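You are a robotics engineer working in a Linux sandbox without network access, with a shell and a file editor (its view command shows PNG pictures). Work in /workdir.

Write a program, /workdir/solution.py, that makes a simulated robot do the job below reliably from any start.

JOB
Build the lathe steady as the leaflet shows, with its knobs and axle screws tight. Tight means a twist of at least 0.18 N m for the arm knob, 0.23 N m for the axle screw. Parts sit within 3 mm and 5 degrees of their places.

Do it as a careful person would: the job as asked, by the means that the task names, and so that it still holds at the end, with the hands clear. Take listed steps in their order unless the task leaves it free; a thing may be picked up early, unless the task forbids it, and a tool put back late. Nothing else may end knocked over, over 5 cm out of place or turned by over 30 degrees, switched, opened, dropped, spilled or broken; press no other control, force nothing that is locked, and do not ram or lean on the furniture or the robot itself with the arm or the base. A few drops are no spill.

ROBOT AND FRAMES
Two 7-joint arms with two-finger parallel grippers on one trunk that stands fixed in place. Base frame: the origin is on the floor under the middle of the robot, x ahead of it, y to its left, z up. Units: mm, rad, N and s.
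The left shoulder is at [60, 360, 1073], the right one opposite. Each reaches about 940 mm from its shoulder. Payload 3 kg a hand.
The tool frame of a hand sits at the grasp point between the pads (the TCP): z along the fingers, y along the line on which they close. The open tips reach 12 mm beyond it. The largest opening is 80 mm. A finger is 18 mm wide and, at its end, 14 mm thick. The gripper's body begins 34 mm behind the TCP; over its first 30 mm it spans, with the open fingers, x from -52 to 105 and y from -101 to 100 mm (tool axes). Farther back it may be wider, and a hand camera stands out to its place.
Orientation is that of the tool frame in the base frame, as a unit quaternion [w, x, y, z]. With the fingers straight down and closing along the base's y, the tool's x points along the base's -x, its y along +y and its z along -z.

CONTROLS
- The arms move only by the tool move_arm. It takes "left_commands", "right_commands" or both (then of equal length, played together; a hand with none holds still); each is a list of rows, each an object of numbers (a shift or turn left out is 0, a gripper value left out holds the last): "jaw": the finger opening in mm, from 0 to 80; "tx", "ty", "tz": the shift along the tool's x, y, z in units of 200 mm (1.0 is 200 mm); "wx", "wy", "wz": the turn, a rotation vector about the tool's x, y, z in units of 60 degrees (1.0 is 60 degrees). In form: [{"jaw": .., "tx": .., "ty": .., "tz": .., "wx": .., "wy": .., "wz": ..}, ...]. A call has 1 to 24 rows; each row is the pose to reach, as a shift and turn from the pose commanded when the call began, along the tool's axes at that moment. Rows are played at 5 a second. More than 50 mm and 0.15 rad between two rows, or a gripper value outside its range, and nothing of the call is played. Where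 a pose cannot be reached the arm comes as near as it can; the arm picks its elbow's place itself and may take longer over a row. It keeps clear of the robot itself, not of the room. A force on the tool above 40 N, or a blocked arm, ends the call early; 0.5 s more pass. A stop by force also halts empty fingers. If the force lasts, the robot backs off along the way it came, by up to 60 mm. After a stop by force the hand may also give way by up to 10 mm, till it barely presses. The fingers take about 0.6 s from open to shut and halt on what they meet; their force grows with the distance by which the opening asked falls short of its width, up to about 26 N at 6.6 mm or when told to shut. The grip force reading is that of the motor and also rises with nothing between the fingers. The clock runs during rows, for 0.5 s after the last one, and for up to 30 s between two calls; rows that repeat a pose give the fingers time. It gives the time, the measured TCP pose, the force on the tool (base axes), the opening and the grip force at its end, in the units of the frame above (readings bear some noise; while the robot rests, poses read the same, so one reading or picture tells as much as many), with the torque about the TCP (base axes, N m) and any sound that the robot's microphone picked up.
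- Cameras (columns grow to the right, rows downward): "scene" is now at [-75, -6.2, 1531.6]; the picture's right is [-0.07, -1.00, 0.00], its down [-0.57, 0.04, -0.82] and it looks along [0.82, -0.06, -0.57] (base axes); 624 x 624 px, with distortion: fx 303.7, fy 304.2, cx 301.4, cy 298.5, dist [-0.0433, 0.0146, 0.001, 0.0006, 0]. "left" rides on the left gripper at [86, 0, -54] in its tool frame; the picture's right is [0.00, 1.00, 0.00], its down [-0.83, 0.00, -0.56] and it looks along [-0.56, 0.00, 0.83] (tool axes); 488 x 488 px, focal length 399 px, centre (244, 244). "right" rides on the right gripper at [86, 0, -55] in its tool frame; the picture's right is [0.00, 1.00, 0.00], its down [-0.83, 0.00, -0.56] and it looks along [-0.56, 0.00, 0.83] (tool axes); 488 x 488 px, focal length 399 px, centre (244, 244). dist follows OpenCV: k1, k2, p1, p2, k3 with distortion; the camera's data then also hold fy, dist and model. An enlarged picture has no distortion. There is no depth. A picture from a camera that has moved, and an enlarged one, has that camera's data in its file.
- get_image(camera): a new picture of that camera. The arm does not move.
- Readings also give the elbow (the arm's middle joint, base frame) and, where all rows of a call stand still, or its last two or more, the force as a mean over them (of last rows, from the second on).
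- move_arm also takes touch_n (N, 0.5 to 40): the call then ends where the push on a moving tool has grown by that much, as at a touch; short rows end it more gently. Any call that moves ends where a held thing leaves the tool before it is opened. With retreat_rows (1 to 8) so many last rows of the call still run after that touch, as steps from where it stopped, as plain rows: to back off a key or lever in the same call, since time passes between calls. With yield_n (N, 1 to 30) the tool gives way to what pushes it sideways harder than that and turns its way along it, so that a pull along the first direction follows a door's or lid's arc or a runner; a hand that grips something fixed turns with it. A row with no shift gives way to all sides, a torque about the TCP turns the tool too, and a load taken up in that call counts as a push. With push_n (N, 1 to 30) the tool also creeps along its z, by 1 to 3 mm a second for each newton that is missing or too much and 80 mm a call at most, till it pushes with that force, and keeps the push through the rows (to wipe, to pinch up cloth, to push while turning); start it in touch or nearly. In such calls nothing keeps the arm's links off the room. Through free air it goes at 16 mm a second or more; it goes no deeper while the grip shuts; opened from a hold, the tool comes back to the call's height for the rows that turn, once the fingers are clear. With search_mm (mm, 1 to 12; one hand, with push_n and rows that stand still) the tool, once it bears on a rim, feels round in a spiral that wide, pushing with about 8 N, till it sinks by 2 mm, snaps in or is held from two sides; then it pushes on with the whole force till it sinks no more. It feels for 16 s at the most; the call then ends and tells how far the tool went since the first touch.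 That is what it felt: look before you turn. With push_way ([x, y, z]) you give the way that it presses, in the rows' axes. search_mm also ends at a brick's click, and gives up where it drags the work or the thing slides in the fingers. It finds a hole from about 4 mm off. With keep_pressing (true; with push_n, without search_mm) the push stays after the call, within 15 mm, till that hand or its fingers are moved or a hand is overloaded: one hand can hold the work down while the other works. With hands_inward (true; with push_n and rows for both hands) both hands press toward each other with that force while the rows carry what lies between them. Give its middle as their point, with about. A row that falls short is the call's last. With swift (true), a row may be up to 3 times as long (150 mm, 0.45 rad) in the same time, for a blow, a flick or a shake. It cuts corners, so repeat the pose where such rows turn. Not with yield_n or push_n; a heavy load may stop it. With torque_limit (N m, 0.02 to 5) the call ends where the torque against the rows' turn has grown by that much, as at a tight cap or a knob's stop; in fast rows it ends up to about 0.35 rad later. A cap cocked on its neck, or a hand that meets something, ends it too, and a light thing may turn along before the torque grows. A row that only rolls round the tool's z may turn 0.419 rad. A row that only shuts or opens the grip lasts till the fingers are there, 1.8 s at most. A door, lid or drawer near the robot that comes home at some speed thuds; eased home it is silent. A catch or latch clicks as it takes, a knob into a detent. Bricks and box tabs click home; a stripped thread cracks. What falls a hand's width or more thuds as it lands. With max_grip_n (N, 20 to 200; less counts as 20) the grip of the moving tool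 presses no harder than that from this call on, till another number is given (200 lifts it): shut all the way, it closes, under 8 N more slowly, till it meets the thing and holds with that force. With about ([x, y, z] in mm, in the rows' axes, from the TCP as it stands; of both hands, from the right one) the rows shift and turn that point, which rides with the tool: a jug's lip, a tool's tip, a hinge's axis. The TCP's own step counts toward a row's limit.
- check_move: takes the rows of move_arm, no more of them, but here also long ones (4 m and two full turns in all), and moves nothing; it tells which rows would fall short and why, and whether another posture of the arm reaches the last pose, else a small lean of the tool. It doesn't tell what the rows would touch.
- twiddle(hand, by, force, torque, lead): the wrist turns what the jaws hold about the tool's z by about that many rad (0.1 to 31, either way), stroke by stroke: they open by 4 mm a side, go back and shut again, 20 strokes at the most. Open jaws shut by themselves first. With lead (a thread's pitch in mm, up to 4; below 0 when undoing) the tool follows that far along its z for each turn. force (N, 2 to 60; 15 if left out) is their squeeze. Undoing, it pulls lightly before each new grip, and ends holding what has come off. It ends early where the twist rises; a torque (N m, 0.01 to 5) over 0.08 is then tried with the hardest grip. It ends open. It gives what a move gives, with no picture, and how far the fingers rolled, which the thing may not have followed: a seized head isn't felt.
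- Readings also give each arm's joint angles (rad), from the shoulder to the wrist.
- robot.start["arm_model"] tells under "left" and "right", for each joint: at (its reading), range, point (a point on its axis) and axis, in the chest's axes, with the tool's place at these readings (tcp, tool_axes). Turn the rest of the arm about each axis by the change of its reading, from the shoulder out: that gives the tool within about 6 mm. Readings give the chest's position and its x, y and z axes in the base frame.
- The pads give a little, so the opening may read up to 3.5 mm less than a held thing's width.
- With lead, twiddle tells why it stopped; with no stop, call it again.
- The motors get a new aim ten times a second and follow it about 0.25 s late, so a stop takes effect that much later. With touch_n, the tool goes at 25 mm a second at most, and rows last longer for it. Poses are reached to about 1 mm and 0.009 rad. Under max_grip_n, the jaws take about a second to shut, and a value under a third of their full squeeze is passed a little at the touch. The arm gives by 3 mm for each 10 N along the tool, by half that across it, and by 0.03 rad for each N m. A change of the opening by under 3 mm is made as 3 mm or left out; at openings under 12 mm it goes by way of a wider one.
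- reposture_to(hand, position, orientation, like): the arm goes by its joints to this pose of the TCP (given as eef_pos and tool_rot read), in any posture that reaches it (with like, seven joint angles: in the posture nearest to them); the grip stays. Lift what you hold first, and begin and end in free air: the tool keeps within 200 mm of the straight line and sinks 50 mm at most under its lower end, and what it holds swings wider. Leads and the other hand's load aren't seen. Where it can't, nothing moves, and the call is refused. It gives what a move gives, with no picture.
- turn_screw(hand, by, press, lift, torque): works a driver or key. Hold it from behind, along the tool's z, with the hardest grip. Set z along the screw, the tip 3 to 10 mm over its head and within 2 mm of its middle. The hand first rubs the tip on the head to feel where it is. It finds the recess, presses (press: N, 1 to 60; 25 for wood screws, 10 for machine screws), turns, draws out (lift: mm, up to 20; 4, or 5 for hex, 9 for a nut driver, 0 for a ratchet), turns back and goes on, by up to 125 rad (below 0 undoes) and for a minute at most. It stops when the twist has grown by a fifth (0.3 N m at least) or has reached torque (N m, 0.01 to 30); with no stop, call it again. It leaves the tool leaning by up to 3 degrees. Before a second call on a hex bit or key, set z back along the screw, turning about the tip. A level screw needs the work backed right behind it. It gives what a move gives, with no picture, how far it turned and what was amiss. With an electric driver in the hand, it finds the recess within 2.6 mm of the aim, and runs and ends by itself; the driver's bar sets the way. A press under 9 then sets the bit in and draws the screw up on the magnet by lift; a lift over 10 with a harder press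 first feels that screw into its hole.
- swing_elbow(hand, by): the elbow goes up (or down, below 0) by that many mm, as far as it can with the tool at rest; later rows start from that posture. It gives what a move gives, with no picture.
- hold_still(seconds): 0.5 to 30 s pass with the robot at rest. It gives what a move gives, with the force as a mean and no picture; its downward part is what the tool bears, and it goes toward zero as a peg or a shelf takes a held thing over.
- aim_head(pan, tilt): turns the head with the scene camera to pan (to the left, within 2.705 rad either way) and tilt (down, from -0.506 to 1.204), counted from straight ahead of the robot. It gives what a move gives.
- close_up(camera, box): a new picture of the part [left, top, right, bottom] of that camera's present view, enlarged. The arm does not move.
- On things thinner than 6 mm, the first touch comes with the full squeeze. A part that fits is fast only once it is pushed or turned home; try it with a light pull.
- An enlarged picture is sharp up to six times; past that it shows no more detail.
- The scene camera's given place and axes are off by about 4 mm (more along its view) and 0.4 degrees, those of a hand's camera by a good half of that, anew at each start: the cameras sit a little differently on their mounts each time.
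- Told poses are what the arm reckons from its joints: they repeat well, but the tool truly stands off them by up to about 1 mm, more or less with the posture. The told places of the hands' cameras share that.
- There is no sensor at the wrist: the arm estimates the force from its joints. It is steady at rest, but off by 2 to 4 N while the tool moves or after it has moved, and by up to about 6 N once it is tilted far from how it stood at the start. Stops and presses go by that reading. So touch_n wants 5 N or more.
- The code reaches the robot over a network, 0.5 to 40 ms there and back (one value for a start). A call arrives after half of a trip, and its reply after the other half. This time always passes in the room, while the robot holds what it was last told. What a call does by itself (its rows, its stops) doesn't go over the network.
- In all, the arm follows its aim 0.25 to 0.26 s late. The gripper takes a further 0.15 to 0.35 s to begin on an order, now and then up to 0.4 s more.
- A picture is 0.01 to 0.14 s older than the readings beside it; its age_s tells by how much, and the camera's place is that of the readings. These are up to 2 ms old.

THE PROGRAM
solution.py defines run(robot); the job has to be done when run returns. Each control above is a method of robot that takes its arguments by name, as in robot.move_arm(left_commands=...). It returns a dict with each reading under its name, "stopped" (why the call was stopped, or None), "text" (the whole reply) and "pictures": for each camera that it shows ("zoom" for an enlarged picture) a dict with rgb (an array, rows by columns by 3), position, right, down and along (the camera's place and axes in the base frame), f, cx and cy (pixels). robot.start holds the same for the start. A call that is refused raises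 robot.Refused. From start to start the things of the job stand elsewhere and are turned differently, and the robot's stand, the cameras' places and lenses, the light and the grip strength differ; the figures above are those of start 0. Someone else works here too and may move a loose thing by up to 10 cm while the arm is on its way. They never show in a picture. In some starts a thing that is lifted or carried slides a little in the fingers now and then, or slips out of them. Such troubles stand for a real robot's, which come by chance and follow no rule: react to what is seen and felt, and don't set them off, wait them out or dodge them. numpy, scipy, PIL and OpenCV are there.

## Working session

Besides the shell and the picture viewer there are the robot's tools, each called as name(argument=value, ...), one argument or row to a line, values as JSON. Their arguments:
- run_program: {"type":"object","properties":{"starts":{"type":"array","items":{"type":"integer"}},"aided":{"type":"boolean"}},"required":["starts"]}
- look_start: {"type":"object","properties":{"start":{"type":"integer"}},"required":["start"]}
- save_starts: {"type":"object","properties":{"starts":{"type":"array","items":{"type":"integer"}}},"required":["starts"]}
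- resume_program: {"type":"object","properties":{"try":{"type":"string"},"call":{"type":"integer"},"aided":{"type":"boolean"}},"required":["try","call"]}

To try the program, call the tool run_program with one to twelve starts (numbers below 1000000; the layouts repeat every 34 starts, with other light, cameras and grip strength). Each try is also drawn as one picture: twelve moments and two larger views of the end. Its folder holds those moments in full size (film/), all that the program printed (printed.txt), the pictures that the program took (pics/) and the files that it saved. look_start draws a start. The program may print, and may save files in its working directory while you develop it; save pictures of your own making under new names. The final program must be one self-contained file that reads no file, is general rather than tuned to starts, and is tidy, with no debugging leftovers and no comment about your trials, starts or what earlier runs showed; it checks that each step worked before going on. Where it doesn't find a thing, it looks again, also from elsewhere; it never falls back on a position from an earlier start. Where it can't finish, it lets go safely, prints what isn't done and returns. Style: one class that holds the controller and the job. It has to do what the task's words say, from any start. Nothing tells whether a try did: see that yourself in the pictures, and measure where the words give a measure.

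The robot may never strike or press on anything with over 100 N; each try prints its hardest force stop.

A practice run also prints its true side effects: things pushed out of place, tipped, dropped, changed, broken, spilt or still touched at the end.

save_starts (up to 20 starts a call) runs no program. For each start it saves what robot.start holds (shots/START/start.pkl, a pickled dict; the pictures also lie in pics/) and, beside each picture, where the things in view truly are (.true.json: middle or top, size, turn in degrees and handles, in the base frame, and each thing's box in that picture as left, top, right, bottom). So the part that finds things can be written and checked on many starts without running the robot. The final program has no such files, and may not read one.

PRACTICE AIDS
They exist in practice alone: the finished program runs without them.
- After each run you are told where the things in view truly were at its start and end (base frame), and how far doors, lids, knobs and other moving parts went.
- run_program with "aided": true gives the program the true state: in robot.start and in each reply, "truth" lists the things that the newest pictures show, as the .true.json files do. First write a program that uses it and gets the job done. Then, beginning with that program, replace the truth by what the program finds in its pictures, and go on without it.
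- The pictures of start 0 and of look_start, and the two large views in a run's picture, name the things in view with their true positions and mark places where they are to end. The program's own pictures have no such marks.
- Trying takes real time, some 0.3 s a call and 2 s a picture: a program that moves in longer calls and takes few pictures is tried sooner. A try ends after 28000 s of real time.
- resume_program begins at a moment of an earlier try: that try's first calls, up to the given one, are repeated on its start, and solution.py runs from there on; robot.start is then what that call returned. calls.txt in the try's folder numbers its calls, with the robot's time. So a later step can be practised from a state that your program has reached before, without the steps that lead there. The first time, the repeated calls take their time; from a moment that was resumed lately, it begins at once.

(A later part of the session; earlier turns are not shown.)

```bash
cd /workdir; cat src/f_plan.py
```

```text
# ---------------------------------------------------------------- ways to hold a part

# width: between the pads; span: the stretch of the part's height that the pads may bear on, of which they need `least`;
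# tcp: its height in a straight grip; twins: turns about z that leave the part alike; tilt: the most (degrees) between
# fingers and axis; entry: the height over its seat at which the part meets its peg or hole; drop: a fall that it takes.
HOLDS = {
    "foot": Bag(width=28.0, span=(5, 29), least=8, tcp=21.0, twins=2, tilt=36, entry=16.0, drop=2.0),
    "arm": Bag(width=28.0, span=(0.5, 11.5), least=3.5, tcp=16.7, twins=1, tilt=28, entry=28.0, drop=2.0),
    "washer": Bag(width=26.0, span=(0.5, 8.5), least=3.5, tcp=13.5, twins=24, tilt=55, entry=16.0, drop=3.0),
    "knob": Bag(width=28.5, span=(10, 21), least=5, tcp=19.0, twins=6, tilt=136, entry=7.0, drop=0.8),
    "axle": Bag(width=12.0, span=(12, 29), least=7, tcp=27.0, twins=24, tilt=136, entry=6.0, drop=0.8),
    "wheel": Bag(width=38.0, span=(2.5, 15.5), least=5, tcp=17.0, twins=24, tilt=55, entry=19.0, drop=3.0),
    "screw": Bag(width=5.7, span=(7, 34), least=9, tcp=28.0, twins=24, tilt=118, entry=35.5, drop=3.0),
}
FINGERS_DOWN, KEY_GRIP = np.diag([-1.0, 1.0, -1.0]), 106.0
RING_LANE = (cylinder(129, 0, 30), block(68, 148, 0, 30, (-120, 0)))
CLEARANCES = ((4, 16, 0.0), (2, 12, 0.7), (1, 8, 2.0), (0, 5, 5.0))  # free margin, extra opening, cost


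def make_grip(rotation, anchor, spot, width, cost=0.0, family=None, across=True):
    """A grip: `part` is the part's pose in the tool frame, with its point `anchor` at a spot (x, z) of the pads.

    With a direct grip the part can be mounted, and is let go `rise` above its seat. `doubt` is the play that
    the pads leave to the part.
    """
    part = pose(np.array([spot[0], 0, spot[1]]) - rotation @ anchor, rotation)
    return Bag(part=part, tool=inverse(part), width=width, cost=cost, family=family, across=across, direct=False, rise=0.0,
               doubt=[1.5, 0.1, 1.5, 0.01, 0.05, 0.01])


def bearing_length(kind, grip, anchor, spin):
    """The length on which the pads bear on the part, or zero if a wider piece of it is in the hand's way."""
    hold, points = HOLDS[kind], apply(grip.part, MODELS[kind].skin)
    beside = (np.abs(points[:, 1]) > grip.width / 2 + 0.6) & (np.abs(points[:, 0]) < 9.2) & (points[:, 2] < 12.5)
    if beside.any() or points[:, 2].min() < -31:
        return 0.0
    lengths = []
    for x in (-5.7, 5.7) if kind == "knob" and not spin else (anchor[0],):
        line = apply(grip.part, np.linspace([x, 0, hold.span[0]], [x, 0, hold.span[1]], 40))
        lengths.append(((np.abs(line[:, 0]) < 8.3) & (line[:, 2] > -4.5) & (line[:, 2] < 11)).mean() * np.ptp(hold.span))
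    return min(lengths)


def grips_across(kind):
    """Grips that close across the part's axis."""
    hold, found = HOLDS[kind], []
    middle = np.mean(hold.span)
    anchors = {"arm": [(x, 0, middle) for x in (0, -16, 16)], "foot": [(x, 0, middle) for x in (0, -20, 20)],
               "screw": [(0, 0, middle + z) for z in (-2, -1, 0, 1, 2)]}.get(kind, [(0, 0, middle)])
    for tilt, spin, anchor in product(range(-135, 136, 9), {"arm": (0, 180), "knob": (0, 30)}.get(kind, (0,)), anchors):
        if abs(tilt) > hold.tilt:
            continue
        rotation = turn([0, deg(tilt), 0]) @ FINGERS_DOWN @ turn(UP * deg(spin))
        depths = (3.5, 6, 7.8, 9.5, 11, 12.5) if tilt else hold.tcp - middle + np.array([0, 1.5, 3, 5, 8])
        for spot in product((0,) if kind in BARS else (0, -3, 3, -6, 6), depths):
            grip = make_grip(rotation, anchor, spot, 31.6 if spin == 30 else hold.width, 0.0, (tilt, spin))
            length = bearing_length(kind, grip, anchor, spin)
            if length < hold.least:
                continue
            grip.cost = (4 * hold.least / length + 0.1 * abs(spot[0]) + 0.03 * abs(anchor[0]) + 0.5 * (spin == 30)
                         + 0.03 * abs(tilt) * (kind != "screw"))
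            if kind == "screw":
                depth = min(9.0, apply(grip.tool, fingers(0, 0, 99))[:, 2].min() - 1.3)
                grip.direct, grip.rise = depth > 5.5 and 25 < abs(tilt) < 65, hold.entry - depth
                grip.cost += (0.3 * (9 - depth) + 1.5 * (tilt > 0)) * grip.direct
            else:
                grip.direct = not tilt and not spot[0] and spin != 30
                grip.cost += 0.1 * spot[1] * grip.direct
                if grip.direct:
                    grip.doubt = [1.5, 0.1, 1.5, 0.003, 0.02, 0.003] if kind in BARS else [0.3, 0.1, 2, 0.003, 0.01, 0.01]
            found.append(grip)
    return found


def grips_on_flange(kind):
    """Grips that close across the flange of a lying part."""
    flange = MODELS[kind].solids[1]
    return [make_grip(turn([0, deg(tilt), 0]) @ FINGERS_DOWN, flange.frame[:3, 3], spot, 2 * flange.half[0],
                      6 + 0.2 * abs(spot[0]) + 0.2 * spot[1], (tilt, 2), False)
            for tilt in (*range(45, 136, 9), *range(-135, -44, 9)) for spot in product((0, -3.5, 3.5, -6, 6), (6, 8, 9.5))]


def grips_along(kind):
    """Grips that close on the two ends of a lying part."""
    shape = MODELS[kind]
    return [make_grip(turn([deg(skew), 0, 0]), shape.middle, spot, shape.height, 8 + 0.2 * abs(spot[0]) + 0.2 * spot[1], (skew, 1), False)
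            for skew in (*range(70, 111, 10), *range(-110, -69, 10)) for spot in product((0, -4, 4), (5, 6.5, 8))]


@cache
def grips(kind, direct=False):
    found = grips_across(kind) + (grips_on_flange(kind) + grips_along(kind) if kind in ("screw", "axle") else [])
    return [grip for grip in found if grip.direct or not direct]


def ring_grips():
    """Grips on the ring's band, with one finger in the bore."""
    return [make_grip(FINGERS_DOWN @ turn(UP * (side * np.pi / 2 - a)), heading(a) * 96, (0, depth), 58.0, depth / 3)
            for a in deg(np.arange(-135, 136, 15)) for side in (1, -1) for depth in (17, 24)]


def key_grip(frame):
    """The grip on the key's handle, from above, with the camera toward the robot's left."""
    grip = make_grip(FINGERS_DOWN @ turn(UP * np.pi * (frame[1, 0] > 0)), UP * KEY_GRIP, (0, 0), 20.0)
    grip.doubt = [1.5, 0.3, 1.5, 0.01, 0.04, 0.01]
    return grip


def lies(frame):
    return abs(frame[2, 2]) < 0.7


def twins(kind, frame):
    """The poses in which a part looks as it does in this one. One that lies on its side may also be rolled a little."""
    count = HOLDS[kind].twins
    if count == 24 and tilt_of(frame) > 0.02:
        frame = pose(frame[:3, 3], turn(UP * bearing(frame[:3, 2])) @ turn([0, tilt_of(frame), 0]))
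    spins = np.arange(count) * 360 / count
    if lies(frame):
        spins = np.add.outer(spins[::12 if count == 24 else 1], np.arange(-18, 19, 6)).ravel()
    return np.array([frame @ level_pose((0, 0, 0), spin) for spin in deg(spins)])


def nearest_twin(kind, frame, like):
    """The twin of a part's pose that is turned least against another pose."""
    if kind in DISCS and frame[:3, 2] @ like[:3, 2] < 0:
        frame = frame @ pose(2 * MODELS[kind].middle, turn([np.pi, 0, 0]))
    count, own = HOLDS[kind].twins, frame[:3, :3].T @ like[:3, :3]
    spin = np.arctan2(own[1, 0] - own[0, 1], own[0, 0] + own[1, 1])
    return frame @ level_pose((0, 0, 0), spin if count == 24 or lies(frame) else spin - wrap(spin, 2 * np.pi / count))


# ---------------------------------------------------------------- planning

def margins(heights):
    """A height map widened by each margin that the planner asks about."""
    return {margin: widen(heights, margin) for margin in (0, 1, 2, 4, 7)}


def tightness(room, tools, width):
    """The cost of the lack of room around tool poses, and the opening that the fingers can have there."""
    cost, opening = np.full(len(tools), np.inf), np.zeros(len(tools))
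    left = np.flatnonzero((headroom(room[0], tools, fingers(width, width + 5, 99)) > 0.7)
                          & (headroom(room[7], tools, HAND_CORNERS) > 3))
    for margin, extra, price in CLEARANCES:
        wide = min(80.0, width + extra)
        clear = headroom(room[margin], tools[left], fingers(width, wide)) > 0.7
        cost[left[clear]], opening[left[clear]], left = price, wide, left[~clear]
    clear = np.isfinite(cost)
    spare = headroom(room[7], tools[clear], HAND)
    cost[clear] += np.where(spare > 3, 1.5 * ramp(-spare, -12, -3), np.inf)
    return cost, opening


def stances(hand, frames, choices, room, rise=None, bias=None):
    """For each grip that has room at one of a part's twin poses, the best way: cost, tool pose and opening.

    rise lifts the part (by default by the grip's own rise); bias adds a cost for tool poses.
    """
    if not choices:
        return {}
    tools = frames[None] @ np.array([grip.tool for grip in choices])[:, None]
    tools[..., 2, 3] += np.array([[grip.rise] for grip in choices]) if rise is None else rise
    which, _ = usable = np.nonzero((np.abs(tools[..., 2, 1]) < 0.36) & (tools[..., 2, 2] < -0.3))
    tools, widths = tools[usable], np.array([grip.width for grip in choices])[which]
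    cost = (strain(hand, tools) * 3 + 0.2 * np.abs(posture(hand, tools)[2] + 0.4) + 8 * np.abs(tools[:, 2, 1])
            + 3 * (1 + tools[:, 2, 2]) + (bias(tools) if bias else 0))
    openings = np.zeros(len(tools))
    for width in np.unique(widths):
        group = np.isfinite(cost) & (widths == width)
        price, openings[group] = tightness(room, tools[group], float(width))
        cost[group] += price
    best = {}
    for index in np.argsort(cost)[:np.isfinite(cost).sum()]:
        grip = choices[which[index]]
        best.setdefault(id(grip), Bag(hand=hand, grip=grip, tool=tools[index], opening=openings[index], cost=cost[index]))
    return best


def pairings(picks, puts):
    """Plans made of a pick and a put with the same grip."""
    return [Bag(pick=pick, put=puts[key], cost=pick.cost + pick.grip.cost + puts[key].cost)
            for key, pick in picks.items() if key in puts]


def cheapest(plans):
    return min(plans, key=lambda plan: plan.cost, default=None)


def varied(picks, each=4):
    """The best few picks of each family of grips."""
    families = {}
    for key, pick in sorted(picks.items(), key=lambda item: item[1].cost + item[1].grip.cost):
        families.setdefault(pick.grip.family, []).append((key, pick))
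    return {key: pick for members in families.values() for key, pick in members[:each] + members[each::5]}


def resting_places(kind, tilt, board, heights, rank):
    """Poses in which a part can lie on level, free ground, in the order given by rank(middles)."""
    grid = [(x, y, 0) for x in (-178, -141, *range(-120, 101, 30)) for y in range(-480, 481, 25)]
    spots, wide, narrow, found = apply(board, grid), widen(heights, 7), -widen(-heights, 3), []
    for rotation in attitudes(kind, [tilt], 30):
        points = (MODELS[kind].skin - MODELS[kind].middle) @ rotation.T
        tops = height_at(wide, spots[:, None] + points).max(1)
        floors = height_at(narrow, spots[:, None] + points[points[:, 2] < points[:, 2].min() + 3]).min(1)
        for spot, top in zip(spots[tops - floors < 1], tops[tops - floors < 1]):
            if abs(top - board[2, 3]) < BOARD_TOP + 1:
                found.append(centred(kind, np.r_[spot[:2], top - points[:, 2].min()], rotation))
    ranks = rank(np.array([apply(frame, MODELS[kind].middle) for frame in found]).reshape(-1, 3))
    return [found[index] for index in np.argsort(ranks)[:np.isfinite(ranks).sum()]]


def plan_setting_down(kind, picks, rests, room, bias, sequel):
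    """The best way to take a part to one of the rests. sequel(rest) is the cost of going on from there."""
    plans = []
    for rest in rests[:900]:
        frames = twins(kind, rest)
        plan = cheapest(plan for hand, own in picks.items() for plan in pairings(
            own, stances(hand, frames, [pick.grip for pick in own.values()], room, HOLDS[kind].drop, bias)))
        if plan:
            plan.cost += sequel(rest)
            plans += [plan] if np.isfinite(plan.cost) else []
        if len(plans) >= (16 if kind in ("screw", *BARS) else 8):
            break
    return cheapest(plans)


def pushes(hand, thing, way, length, room, own, bias):
    """Ways to push a thing with shut fingers, `length` mm along a level direction. `own` is the thing's height map."""
    points, tips = apply(thing.pose, MODELS[thing.kind].skin), fingers(0, 0)
    aim = points[points[:, 2] > points[:, 2].max() - 2].mean(0) * [1, 1, 0]
    leans = [(0, 0), *product(deg([20, 40]), bearing(aim - SHOULDERS[hand]) + deg([0, 60, -60, 120, -120]))]
    for yaw, (lean, toward) in product(bearing(way) + deg([0, 90, 180, 270]), leans):
        tool = tool_pose(aim, yaw, lean, toward)
        path = np.array([shifted(tool, way * step - tool[:3, 2] * [9, 9, 0]) for step in np.arange(-75, length, 3)])
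        floors, tops = -headroom(room[2], path, tips), -headroom(own, path, tips)
        levels = np.maximum.accumulate(floors[::-1])[::-1] + 1.5
        for start in np.flatnonzero((tops < levels)[:20] & (tops.max() > levels + 4)[:20])[-1:]:
            lane = path[start:start + length // 3 + 2] + pose(UP * levels[start], np.zeros((3, 3))) * [[1], [1], [1], [0]]
            cost = 3 * strain(hand, lane).max() + lean + (levels[start] - points[:, 2].min()) / 10 + np.max(bias(lane[:1]))
            if np.isfinite(cost) and headroom(room[7], lane[::3], HAND).min() > 3:
                yield Bag(hand=hand, tool=lane[0], end=lane[-1], cost=cost)


def plan_push(thing, room, bias, sequel):
    """The best push that brings a thing to where the cost sequel(pose) of going on is finite."""
    points, plans = apply(thing.pose, MODELS[thing.kind].skin), []
    own, ground = widen(build_up(np.zeros(MAP_SIZE, np.float32), solids_of([thing])), 3), terrain(room[0])
    for way in map(heading, deg(np.arange(0, 360, 22.5))):
        for length in (30, 60, 90, 120):
            lane = points + way * np.arange(3, length + 25, 3)[:, None, None]
            under = height_at(ground.narrow, lane)
            if (under > lane[..., 2] + 1.5).any() or under.min() < points[:, 2].min() - 25:
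                break
            push = cheapest(push for hand in HANDS for push in pushes(hand, thing, way, length, room, own, bias))
            if push:
                push.cost += length / 40 + sequel(lowered(thing.kind, shifted(thing.pose, way * length), ground))
                plans += [push] if np.isfinite(push.cost) else []
    return cheapest(plans)


def seat_of(kind, index, fitted):
    """Where a part belongs, in the ring's frame. What sits on an arm's inner end follows that arm."""
    if kind == "foot":
        return level_pose([-134, 0, RING_TOP], np.pi / 2)
    stud = level_pose(heading(STUDS[index]) * STUD_RADIUS, STUDS[index])
    arm = stud @ pose([-SLOT, 0, RING_TOP])
    if kind in ("arm", "washer", "knob"):
        return {"arm": arm, "washer": shifted(stud, UP * 30), "knob": shifted(stud, UP * 39)}[kind]
    return fitted.get(("arm", index), arm) @ pose([HOLE, 0, {"axle": 6, "wheel": 17, "screw": 0.5}[kind]])


def assembly(fitted):
    """The layers of the ring and of the parts on it, in the ring's frame, from the lowest up."""
    layers = [layer(*[placed(frame, solid) for solid in part.solids], dark=part.dark,
                    marks=[(apply(frame, points), frame[:3, :3] @ facing) for points, facing in part.marks])
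              for (kind, _), frame in fitted.items() for part in MODELS[kind].layers]
    return sorted([*MODELS["ring"].layers, *layers], key=lambda part: max(solid.cloud[:, 2].max() for solid in part.solids))


def ring_cost(frame, reach=790):
    """How hard the seats of a ring in this pose are to reach: 99 or more if one is beyond `reach`."""
    studs = apply(frame, [heading(a) * STUD_RADIUS for a in STUDS])
    axle = np.hypot(*(frame[:3, 3] - SHOULDERS["right"])[:2]) + STUD_RADIUS - SLOT + HOLE
    left, right = (np.hypot(*(studs - SHOULDERS[hand])[:, :2].T) for hand in HANDS)
    left, right, axle = (6 * ramp(span, 765, 800) ** 2 + 99 * (span > reach) for span in (left, right, axle))
    return np.minimum(left, 3 + right).sum() + axle


def ring_places(ring, home, board):
    """Poses close to the ring's first one in which every seat is within reach of a hand: (cost, pose), best first."""
    found = []
    for x, y, yaw in product(range(-45, 46, 5), range(-45, 46, 5), range(-27, 28, 3)):
        frame = level_pose(home[:3, 3] + [x, y, 0], bearing(home[:3, 0]) + deg(yaw))
        studs = apply(inverse(board) @ frame, [heading(a) * STUD_RADIUS for a in STUDS])
        moved = max(np.linalg.norm(apply(frame, point) - apply(home, point)) for point in ((0, 0, 0), (-12.5, 0, 0)))
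        if moved < 44 and studs[:, 0].min() > -148 and ring_cost(frame) < 99:
            away = np.linalg.norm(frame[:3, 3] - ring[:3, 3]) / 60 + abs(wrap(bearing(frame[:3, 0]) - bearing(ring[:3, 0])))
            found.append((ring_cost(frame) + away, frame))
    return sorted(found, key=lambda place: place[0])
```

```bash
cd /workdir; sed -n 1,390p src/g_ctrl.py
```

```text
# ---------------------------------------------------------------- the robot at work

BENCH_LEVEL, SURVEY_HEIGHT, HOVER = 749.0, 1210.0, 55.0
PARKED = {hand: tool_pose([500, 420 * side, 1040], 0) for hand, side in SIDES.items()}
LOOKING_DOWN = np.array([[0, -1, 0], [-1, 0, 0], [0, 0, -1.0]])
STATIONS = (("left", 65), ("left", 260), ("left", 455), ("right", -520), ("right", -325), ("right", -130))
TILES = [[left, top, left + 174, top + 174] for top in (0, 174) for left in (70, 244)]
ROW_KEYS = ("tx", "ty", "tz", "wx", "wy", "wz")
ORDER = ("foot", "arm", "washer", "knob", "axle", "wheel", "screw")
THREAD_START = {"knob": 6.2, "screw": 4.5}
PITCH, KNOB_TORQUE, SCREW_TORQUE, STROKE = 1.0, 0.3, 0.33, deg(300)


class Builder:
    """Drives the robot and keeps what is known about the bench. A step that goes wrong raises RuntimeError."""

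    def __init__(self, robot):
        self.robot, self.state, self.cameras = robot, robot.start, {}
        for hand in HANDS:
            picture = robot.start["pictures"][hand]
            left, _, right = np.linalg.svd(np.c_[picture["right"], picture["down"], picture["along"]])
            self.cameras[hand] = Bag(frame=inverse(self.tool(hand)) @ pose(picture["position"], left @ right),
                                     f=picture["f"], centre=np.array([picture["cx"], picture["cy"]]) - 0.5)
        self.bench = np.full(MAP_SIZE, BENCH_LEVEL + 130, np.float32)
        self.board = self.ring = self.home = self.key = self.held = self.attempt = None
        self.loose, self.fitted, self.tight, self.flops, self.unsure = [], {}, set(), [], False

    # ------------------------------------------------------------ moving

    def call(self, control, **arguments):
        reply = getattr(self.robot, control)(**arguments)
        if "left_eef_pos" in reply:
            self.state = reply
        return reply

    def tool(self, hand):
        rotation = Rotation.from_quat(np.roll(self.state[hand + "_tool_rot"], -1))
        return pose(self.state[hand + "_eef_pos"], rotation.as_matrix())

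    def jaw(self, hand):
        return self.state[hand + "_gripper_width"]

    def roll(self, hand):
        return self.state[hand + "_joint angles"][6]

    def move(self, hand, rows, **options):
        """Plays rows. Gives the reason if they were cut short."""
        return self.call("move_arm", **{hand + "_commands": rows}, **options)["stopped"]

    def play(self, hand, frames, jaw=None, **options):
        """Moves a hand through poses. Gives the reason if it was stopped."""
        frames = [row for before, frame in zip([self.tool(hand), *frames], frames) for row in line(before, frame)]
        for first in range(0, len(frames), 24):
            steps = inverse(self.tool(hand)) @ np.array(frames[first:first + 24])
            rows = [dict(zip(ROW_KEYS, np.r_[step[:3, 3] / 200, turn_vector(step[:3, :3]) / deg(60)].tolist()),
                         **({} if jaw is None else {"jaw": float(jaw)})) for step in steps]
            stopped = self.move(hand, rows, **options)
            if stopped:
                return stopped
        return None

    def glide(self, hand, target, step=45.0, settle=0, **options):
        """Moves a hand in a straight line, in rows of at most `step`, and rests there for `settle` rows."""
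        return self.play(hand, line(self.tool(hand), target, step) + [target] * settle, **options)

    def set_jaw(self, hand, opening):
        self.move(hand, [{"jaw": float(opening)}] * 2)

    def lower(self, hand, target, touch=10.0, stages=((25, 15), (8, 4), (0, 1.5)), up=UP):
        """Goes down to a pose in stages (height, step), which evens out the arm's errors.

        Gives the height at which the tool ends, which is more than zero after a touch.
        """
        for height, step in stages:
            if self.glide(hand, shifted(target, up * height), step, touch_n=touch):
                break
        return (self.tool(hand) - target)[:3, 3] @ up

    def withdraw(self, hand, height=HOVER, up=UP):
        """Goes straight up: slowly at first, and at rest in the end."""
        start = self.tool(hand)
        heights = [*np.arange(4, 13, 4), *np.linspace(12, height, int(height / 20) + 2)[1:], height, height]
        return self.play(hand, [shifted(start, up * rise) for rise in heights])

    def travel(self, hand, target, jaw=None):
        """Takes a hand to a pose, over everything that stands in between. The other hand makes room."""
        other = HANDS[hand == "left"]
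        if target is not PARKED[hand] and np.linalg.norm((self.tool(other) - PARKED[other])[:3, 3]) > 30:
            self.travel(other, PARKED[other])
        if abs(self.roll(hand) - posture(hand, self.tool(hand))[2]) > 0.4:
            self.call("swing_elbow", hand=hand, by=300)
        start, body = self.tool(hand), [HAND, fingers(0, np.ceil(max(self.jaw(hand), jaw or 0)), 9)]
        if self.holds(hand):
            body.append(apply(self.held.part, MODELS[self.held.kind].skin))
        floor = np.maximum(widen(self.heights(), 10), BENCH_LEVEL + 20)
        for level in np.arange(min(start[2, 3], target[2, 3]), 1200, 15):
            first, last = (shifted(frame, UP * max(0, level - frame[2, 3])) for frame in (start, target))
            path = sweep(hand, first, last, self.roll(hand))
            if headroom(floor, path, np.vstack(body)).min() > 10:
                break
        else:
            first, last = start, target
            path = sweep(hand, first, last, self.roll(hand))
        stopped = first[2, 3] > start[2, 3] and self.glide(hand, first)
        stopped = stopped or self.play(hand, [*path[4::4], last, last], jaw)
        stopped = stopped or last[2, 3] > target[2, 3] and self.glide(hand, target, settle=2)
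        miss = inverse(self.tool(hand)) @ target
        if stopped or np.linalg.norm(miss[:3, 3]) > 8 or np.linalg.norm(turn_vector(miss[:3, :3])) > 0.08:
            raise RuntimeError(f"the {hand} hand did not get where it was sent ({stopped or 'out of reach'})")

    # ------------------------------------------------------------ what stands where

    def holds(self, hand):
        return self.held is not None and self.held.hand == hand

    def ground(self):
        """Height map of all that a loose part can lie on."""
        return self.bench if self.board is None else build_up(self.bench, solids_of(self.steady()))

    def steady(self):
        """The ring and the parts on it."""
        return [Bag(kind="ring", pose=self.ring)] + [Bag(kind=kind, pose=self.ring @ frame)
                                                     for (kind, _), frame in self.fitted.items()]

    def heights(self, *without):
        """Height map of everything but these things and what is held."""
        skipped = {id(thing) for thing in (*without, self.held and self.held.thing, None)}
        return build_up(self.ground(), solids_of(thing for thing in [*self.loose, self.key] if id(thing) not in skipped))

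    def forget(self, thing):
        self.loose = [other for other in self.loose if other is not thing]

    def bias(self, tools):
        """A cost for tool poses like those that have failed."""
        return sum(6.0 * ((np.linalg.norm((tools - flop)[:, :3, 3], axis=1) < 20)
                          & (np.linalg.norm((tools - flop)[:, :3, :3], axis=(1, 2)) < 0.45)) for flop in self.flops)

    # ------------------------------------------------------------ looking

    def look(self, hand, box=None, screen=None):
        """A shot from a hand's camera, of its whole view or of a box in it."""
        reply = self.call("close_up", camera=hand, box=box) if box else self.call("get_image", camera=hand)
        picture, tool = reply["pictures"]["zoom" if box else hand], self.tool(hand)
        blinds = finger_blocks(self.jaw(hand))
        if self.holds(hand):
            blinds += [placed(self.held.part, solid) for solid in MODELS[self.held.kind].solids]
        image = np.asarray(picture["rgb"], np.float32)
        return Bag(frame=tool @ self.cameras[hand].frame, f=picture["f"], image=image, size=np.array(image.shape[1::-1]),
                   centre=np.array([picture["cx"], picture["cy"]]) - 0.5, tool=tool, jaw=self.jaw(hand),
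                   blinds=[placed(tool, solid) for solid in blinds], screen=screen)

    def box_around(self, hand, point, radius):
        """The box in a hand's view around a point that is given in the tool's frame."""
        camera = self.cameras[hand]
        side = int(2 * camera.centre[0] + 1)
        half = int(np.clip(radius * scale_at(camera, point), side / 12, side / 2))
        middle = np.clip(project(camera, point), half, side - half).astype(int)
        return [*(middle - half).tolist(), *(middle + half).tolist()]

    def look_down_from(self, hand, x, y):
        """Holds a hand's camera high over a place, looking straight down and turned no more than the wrist needs."""
        tools = np.array([pose([x, y, SURVEY_HEIGHT], turn(UP * yaw) @ LOOKING_DOWN) @ inverse(self.cameras[hand].frame)
                          for yaw in deg([0, 8, -8, 16, -16, 24, -24, 32, -32])])
        self.travel(hand, tools[np.isfinite(strain(hand, tools)).argmax()], 80)

    def seek_ring(self):
        """Finds the ring anywhere on the bench."""
        for hand, x, y in (("right", 690, -100), ("left", 690, 100), ("right", 690, -300), ("left", 620, 0)):
            self.look_down_from(hand, x, y)
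            found = find_ring(self.look(hand), assembly(self.fitted), BENCH_LEVEL)
            if found.match > 0.45:
                self.ring = found.pose if self.board is None else shifted(found.pose, UP * (self.ring - found.pose)[2, 3])
                return
        raise RuntimeError("the ring is not in sight")

    def calibrate(self, hand):
        """Measures how a camera sits on its hand, from two opposite views of the ring."""
        outward = (self.ring[:3, 3] - SHOULDERS[hand]) * [1, 1, 0]
        spot, fits = self.ring[:3, 3] + UP * 190 - unit(outward) * max(0, np.linalg.norm(outward) - 750), []
        for yaw, jaw in ((90, 70), (-90, 20)):
            self.travel(hand, tool_pose(spot, bearing(outward) + SIDES[hand] * deg(yaw)), jaw)
            shot, found = self.look(hand), Bag(pose=self.ring)
            for reach in (8, 2):
                found = fit([shot], MODELS["ring"].layers, found.pose, [4, 4, 4, 0.01, 0.01, 0.01], reach)
            if found.match < 0.45:
                raise RuntimeError("the ring is not where it was seen")
            fits.append(found)
        result = calibrate(fits, self.cameras[hand].frame)
        if np.linalg.norm((result.mount - self.cameras[hand].frame)[:3, 3]) > 10:
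            raise RuntimeError(f"the {hand} camera could not be calibrated")
        self.cameras[hand].frame = result.mount
        self.ring = level_pose(result.ring[:3, 3], bearing(result.ring[:3, 0]))

    def tour(self, stations, shift=(0, 0)):
        """Enlarged shots straight down from stations along the bench."""
        found = []
        for hand, y in stations:
            self.look_down_from(hand, self.home[0, 3] - 80 + shift[0], self.home[1, 3] + 12 + y + shift[1])
            found.append([self.look(hand, box) for box in TILES])
        return found

    def stations_near(self, *frames):
        return [(hand, y) for hand, y in STATIONS if any(abs(self.home[1, 3] + 12 + y - frame[1, 3]) < 190 for frame in frames)]

    def get_bearings(self):
        """Calibrates the cameras and finds the ring, the board, the key and the loose parts."""
        self.seek_ring()
        for hand in ("right", "left"):
            self.calibrate(hand)
        self.home = self.ring
        stations = self.tour(STATIONS)
        tiles = sum(stations, [])
        board = fit(tiles, MODELS["board"].layers, self.ring @ level_pose([-12.5, 0, 0], np.pi / 2), [8, 8, 0, 0, 0, 0.02], 8,
                    slack=SLACK).pose
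        self.board, self.bench = board, bench_heights(board)
        self.key = Bag(kind="key", pose=fit_key(tiles, board, board @ level_pose(KEY_BLOCK * [1, 1, 0] + UP * 2, np.pi / 2)).pose)
        self.bench = build_up(self.bench, [solid for view in self.take_stock(stations) for solid in cloth_solids(view)])

    def take_stock(self, stations):
        """Checks the loose parts that these shots show and looks for those that are missing. Gives the plan views."""
        tiles, ground = sum(stations, []), self.ground()
        screen, relief = build_up(ground, solids_of([self.key])), terrain(ground)
        for tile in tiles:
            tile.screen, tile.tones = screen, tones(tile, ground, self.board[2, 3])
        views = [mosaic(shots, self.board[2, 3] + 6) for shots in stations]
        for thing in list(self.loose):
            if any(in_view(tile, centre_of(thing), -1) for tile in tiles):
                seen = examine(thing.kind, facing(tiles, centre_of(thing)), thing.pose, relief, 4)
                self.forget(thing)
                self.loose += [seen] * (seen.merit > 0.55)
        fixed = [placed(self.board, solid) for solid in MODELS["board"].solids[1:]] + solids_of([self.key, *self.steady()])
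        fixed = [solid for solid in fixed if not getattr(solid, "bore", 0)]
        for kind in COUNTS:
            if self.missing(kind):
                self.loose += find_parts(kind, self.missing(kind), tiles, views, relief, fixed + solids_of(self.loose))
        return views

    def missing(self, kind):
        return COUNTS[kind] - sum(thing.kind == kind for thing in self.loose + self.steady())

    def search_for(self, kind):
        """Looks the bench over, from more and more places, till a loose part of a kind is known."""
        for shift in ((0, 0), (-70, 95), (60, -60)):
            if not any(thing.kind == kind for thing in self.loose):
                self.take_stock(self.tour(STATIONS, shift))
        if not any(thing.kind == kind for thing in self.loose):
            raise RuntimeError(f"no {kind} is in sight")

    def see_ring(self, hand, reach=4.0):
        """Corrects the ring's pose from where a hand is. Gives the shot."""
        shot = self.look(hand, screen=self.heights())
        found = fit([shot], assembly(self.fitted), self.ring, [3, 3, 0.1, 0, 0, 0.03], reach)
        if found.match < 0.45:
            raise RuntimeError("the ring is not where it was")
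        self.ring = found.pose
        return shot

    def see_loose(self, hand, thing):
        """Corrects a loose part's pose from where a hand is, unless it is hidden from there."""
        kind, ground = thing.kind, self.ground()
        shot, relief = self.look(hand, screen=self.heights(thing)), terrain(ground)
        if in_sight(shot, apply(thing.pose, MODELS[kind].skin)).mean() < 0.3:
            return
        shot.tones = tones(shot, ground, self.board[2, 3])
        seen = examine(kind, [shot], thing.pose, relief, 5)
        if seen.merit < 0.6:
            rotations = attitudes(kind, [0] if kind in (*DISCS, "knob") else [], 20) + [thing.pose[:3, :3]]
            seen = max(seen, identify(kind, [shot], centre_of(thing), rotations, relief), key=lambda found: found.merit)
        if seen.merit < 0.3:
            self.forget(thing)
            raise RuntimeError(f"the {kind} is not where it was")
        thing.pose = seen.pose

    def see_held(self):
        """Checks the grip and measures how the part lies in the fingers."""
        held = self.check_grip()
        shape = MODELS[held.kind]
        shot = self.look(held.hand, self.box_around(held.hand, apply(held.part, shape.middle), 8 + np.ptp(shape.skin, axis=0).max() / 2))
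        shot.frame, shot.blinds = self.cameras[held.hand].frame, finger_blocks(shot.jaw)
        found = fit([shot], shape.layers, held.part, held.doubt, 4, apply(inverse(held.part), UP * 5))
        if found.match > 0.4:
            held.part = found.pose

    # ------------------------------------------------------------ taking and setting down

    def check_grip(self):
        held = self.held
        if not max(1.5, held.width - 5) < self.jaw(held.hand) < held.width + 1.2:
            self.held = None
            self.set_jaw(held.hand, max(held.opening, self.jaw(held.hand)))
            raise RuntimeError(f"the {held.kind} is not in the fingers")
        return held

    def seize(self, thing, stance, tool, up=UP):
        """Goes down to a tool pose and closes the fingers on a thing."""
        hand, grip = stance.hand, stance.grip
        if self.lower(hand, tool, up=up) > 1.5:
            raise RuntimeError(f"the hand was stopped on its way down to the {thing.kind}")
        self.set_jaw(hand, 0)
        self.held = Bag(thing=thing, kind=thing.kind, hand=hand, part=grip.part, width=grip.width, opening=stance.opening,
                        doubt=grip.doubt, origin=Bag(hand=hand, grip=grip, tool=tool, opening=stance.opening))
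        self.check_grip()

    def release(self, opening, up=UP):
        """Lets go and draws back."""
        hand, self.held = self.held.hand, None
        self.set_jaw(hand, opening)
        if self.withdraw(hand, up=up):
            raise RuntimeError("the hand was caught as it drew back")

    def pick(self, thing, stance):
        """Lifts a loose part. Does not, and gives False, if a closer look shows that it lies too differently."""
        hand, kind, self.attempt = stance.hand, thing.kind, stance.tool
        self.travel(hand, shifted(stance.tool, UP * HOVER), stance.opening)
        self.see_loose(hand, thing)
        tool = nearest_twin(kind, thing.pose, stance.tool @ stance.grip.part) @ stance.grip.tool
        cost, opening = tightness(margins(self.heights(thing)), tool[None], stance.grip.width)
        if not np.isfinite(cost[0] + strain(hand, tool)) or angle_between(tool[:3, 2], stance.tool[:3, 2]) > 0.2:
            return False
        stance.opening = opening[0]
        if abs(opening[0] - self.jaw(hand)) > 2 or np.linalg.norm((tool - stance.tool)[:3]) > 4:
            self.travel(hand, shifted(tool, UP * HOVER), opening[0])
        self.seize(thing, stance, tool)
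        if self.withdraw(hand):
            raise RuntimeError(f"the {kind} did not come away")
        self.check_grip()
        return True

    def set_down(self, stance):
        """Sets the held part down on the bench."""
        held, rest, self.attempt = self.held, stance.tool @ stance.grip.part, stance.tool
        self.travel(held.hand, shifted(stance.tool, UP * HOVER))
        self.see_held()
        height = self.lower(held.hand, rest @ inverse(held.part), 8.0)
        if height > 6 and stance is not held.origin:
            raise RuntimeError(f"the place for the {held.kind} is not free")
        held.thing.pose = lowered(held.kind, self.tool(held.hand) @ held.part, terrain(self.ground()))
        self.release(stance.opening)

    def push(self, thing, push):
        """Pushes a loose part along with the shut fingers and looks where it ends."""
        hand, before, self.attempt = push.hand, centre_of(thing), push.tool
        self.travel(hand, shifted(push.tool, UP * HOVER), 0)
        self.see_loose(hand, thing)
        if np.linalg.norm(centre_of(thing) - before) < 3:
            if self.lower(hand, push.tool, 8.0) > 1.5:
                raise RuntimeError(f"the hand was stopped on its way down beside the {thing.kind}")
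            self.glide(hand, push.end, 4, touch_n=10)
            self.glide(hand, shifted(self.tool(hand), unit((push.tool - push.end)[:3, 3]) * 6))
            self.withdraw(hand)
            self.flops.append(push.tool)
            self.take_stock(self.tour(self.stations_near(push.end)))

    def shift(self, plan):
        """Brings a loose part to another place on the bench."""
        if hasattr(plan, "push"):
            self.push(plan.thing, plan.push)
        elif self.pick(plan.thing, plan.pick):
            self.set_down(plan.put)

    # ------------------------------------------------------------ choosing what to do

    def picks(self, thing, choices, room, hands=HANDS):
        """The ways to take a thing with one of some grips, for each hand that has any."""
        found = {hand: stances(hand, twins(thing.kind, thing.pose), choices, room, 0.0, self.bias) for hand in hands}
        return {hand: picks for hand, picks in found.items() if picks}

    def pick_cost(self, thing, choices, room, hands=HANDS):
        return min((pick.cost + pick.grip.cost for picks in self.picks(thing, choices, room, hands).values()
                    for pick in picks.values()), default=np.inf)

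    def plan_direct(self, thing, goals, room):
        """The best plan that takes a thing with one grip to one of the goals, which are stances by hand."""
        return cheapest(plan for goal in goals for hand, puts in goal.items()
                        for picks in self.picks(thing, [put.grip for put in puts.values()], room, [hand]).values()
                        for plan in pairings(picks, puts))

    def plan_detour(self, thing, tilt, sequel, hands=HANDS, reach=800, keep_out=()):
        """The best plan that sets a thing down within reach of one of the hands. sequel(thing, room) is the cost from there."""
        heights = self.heights(thing)
        room = margins(heights)
        picks = {hand: varied(own) for hand, own in self.picks(thing, grips(thing.kind), room).items()}
        if not picks:
            return None

        def rank(middles):
            spans = [np.min([np.hypot(*(middles - SHOULDERS[hand])[:, :2].T) for hand in group], 0) for group in (picks, hands)]
            return (sum(np.where(span < reach, (np.maximum(span - 620, 0) / 180) ** 2, np.inf) for span in spans)
```

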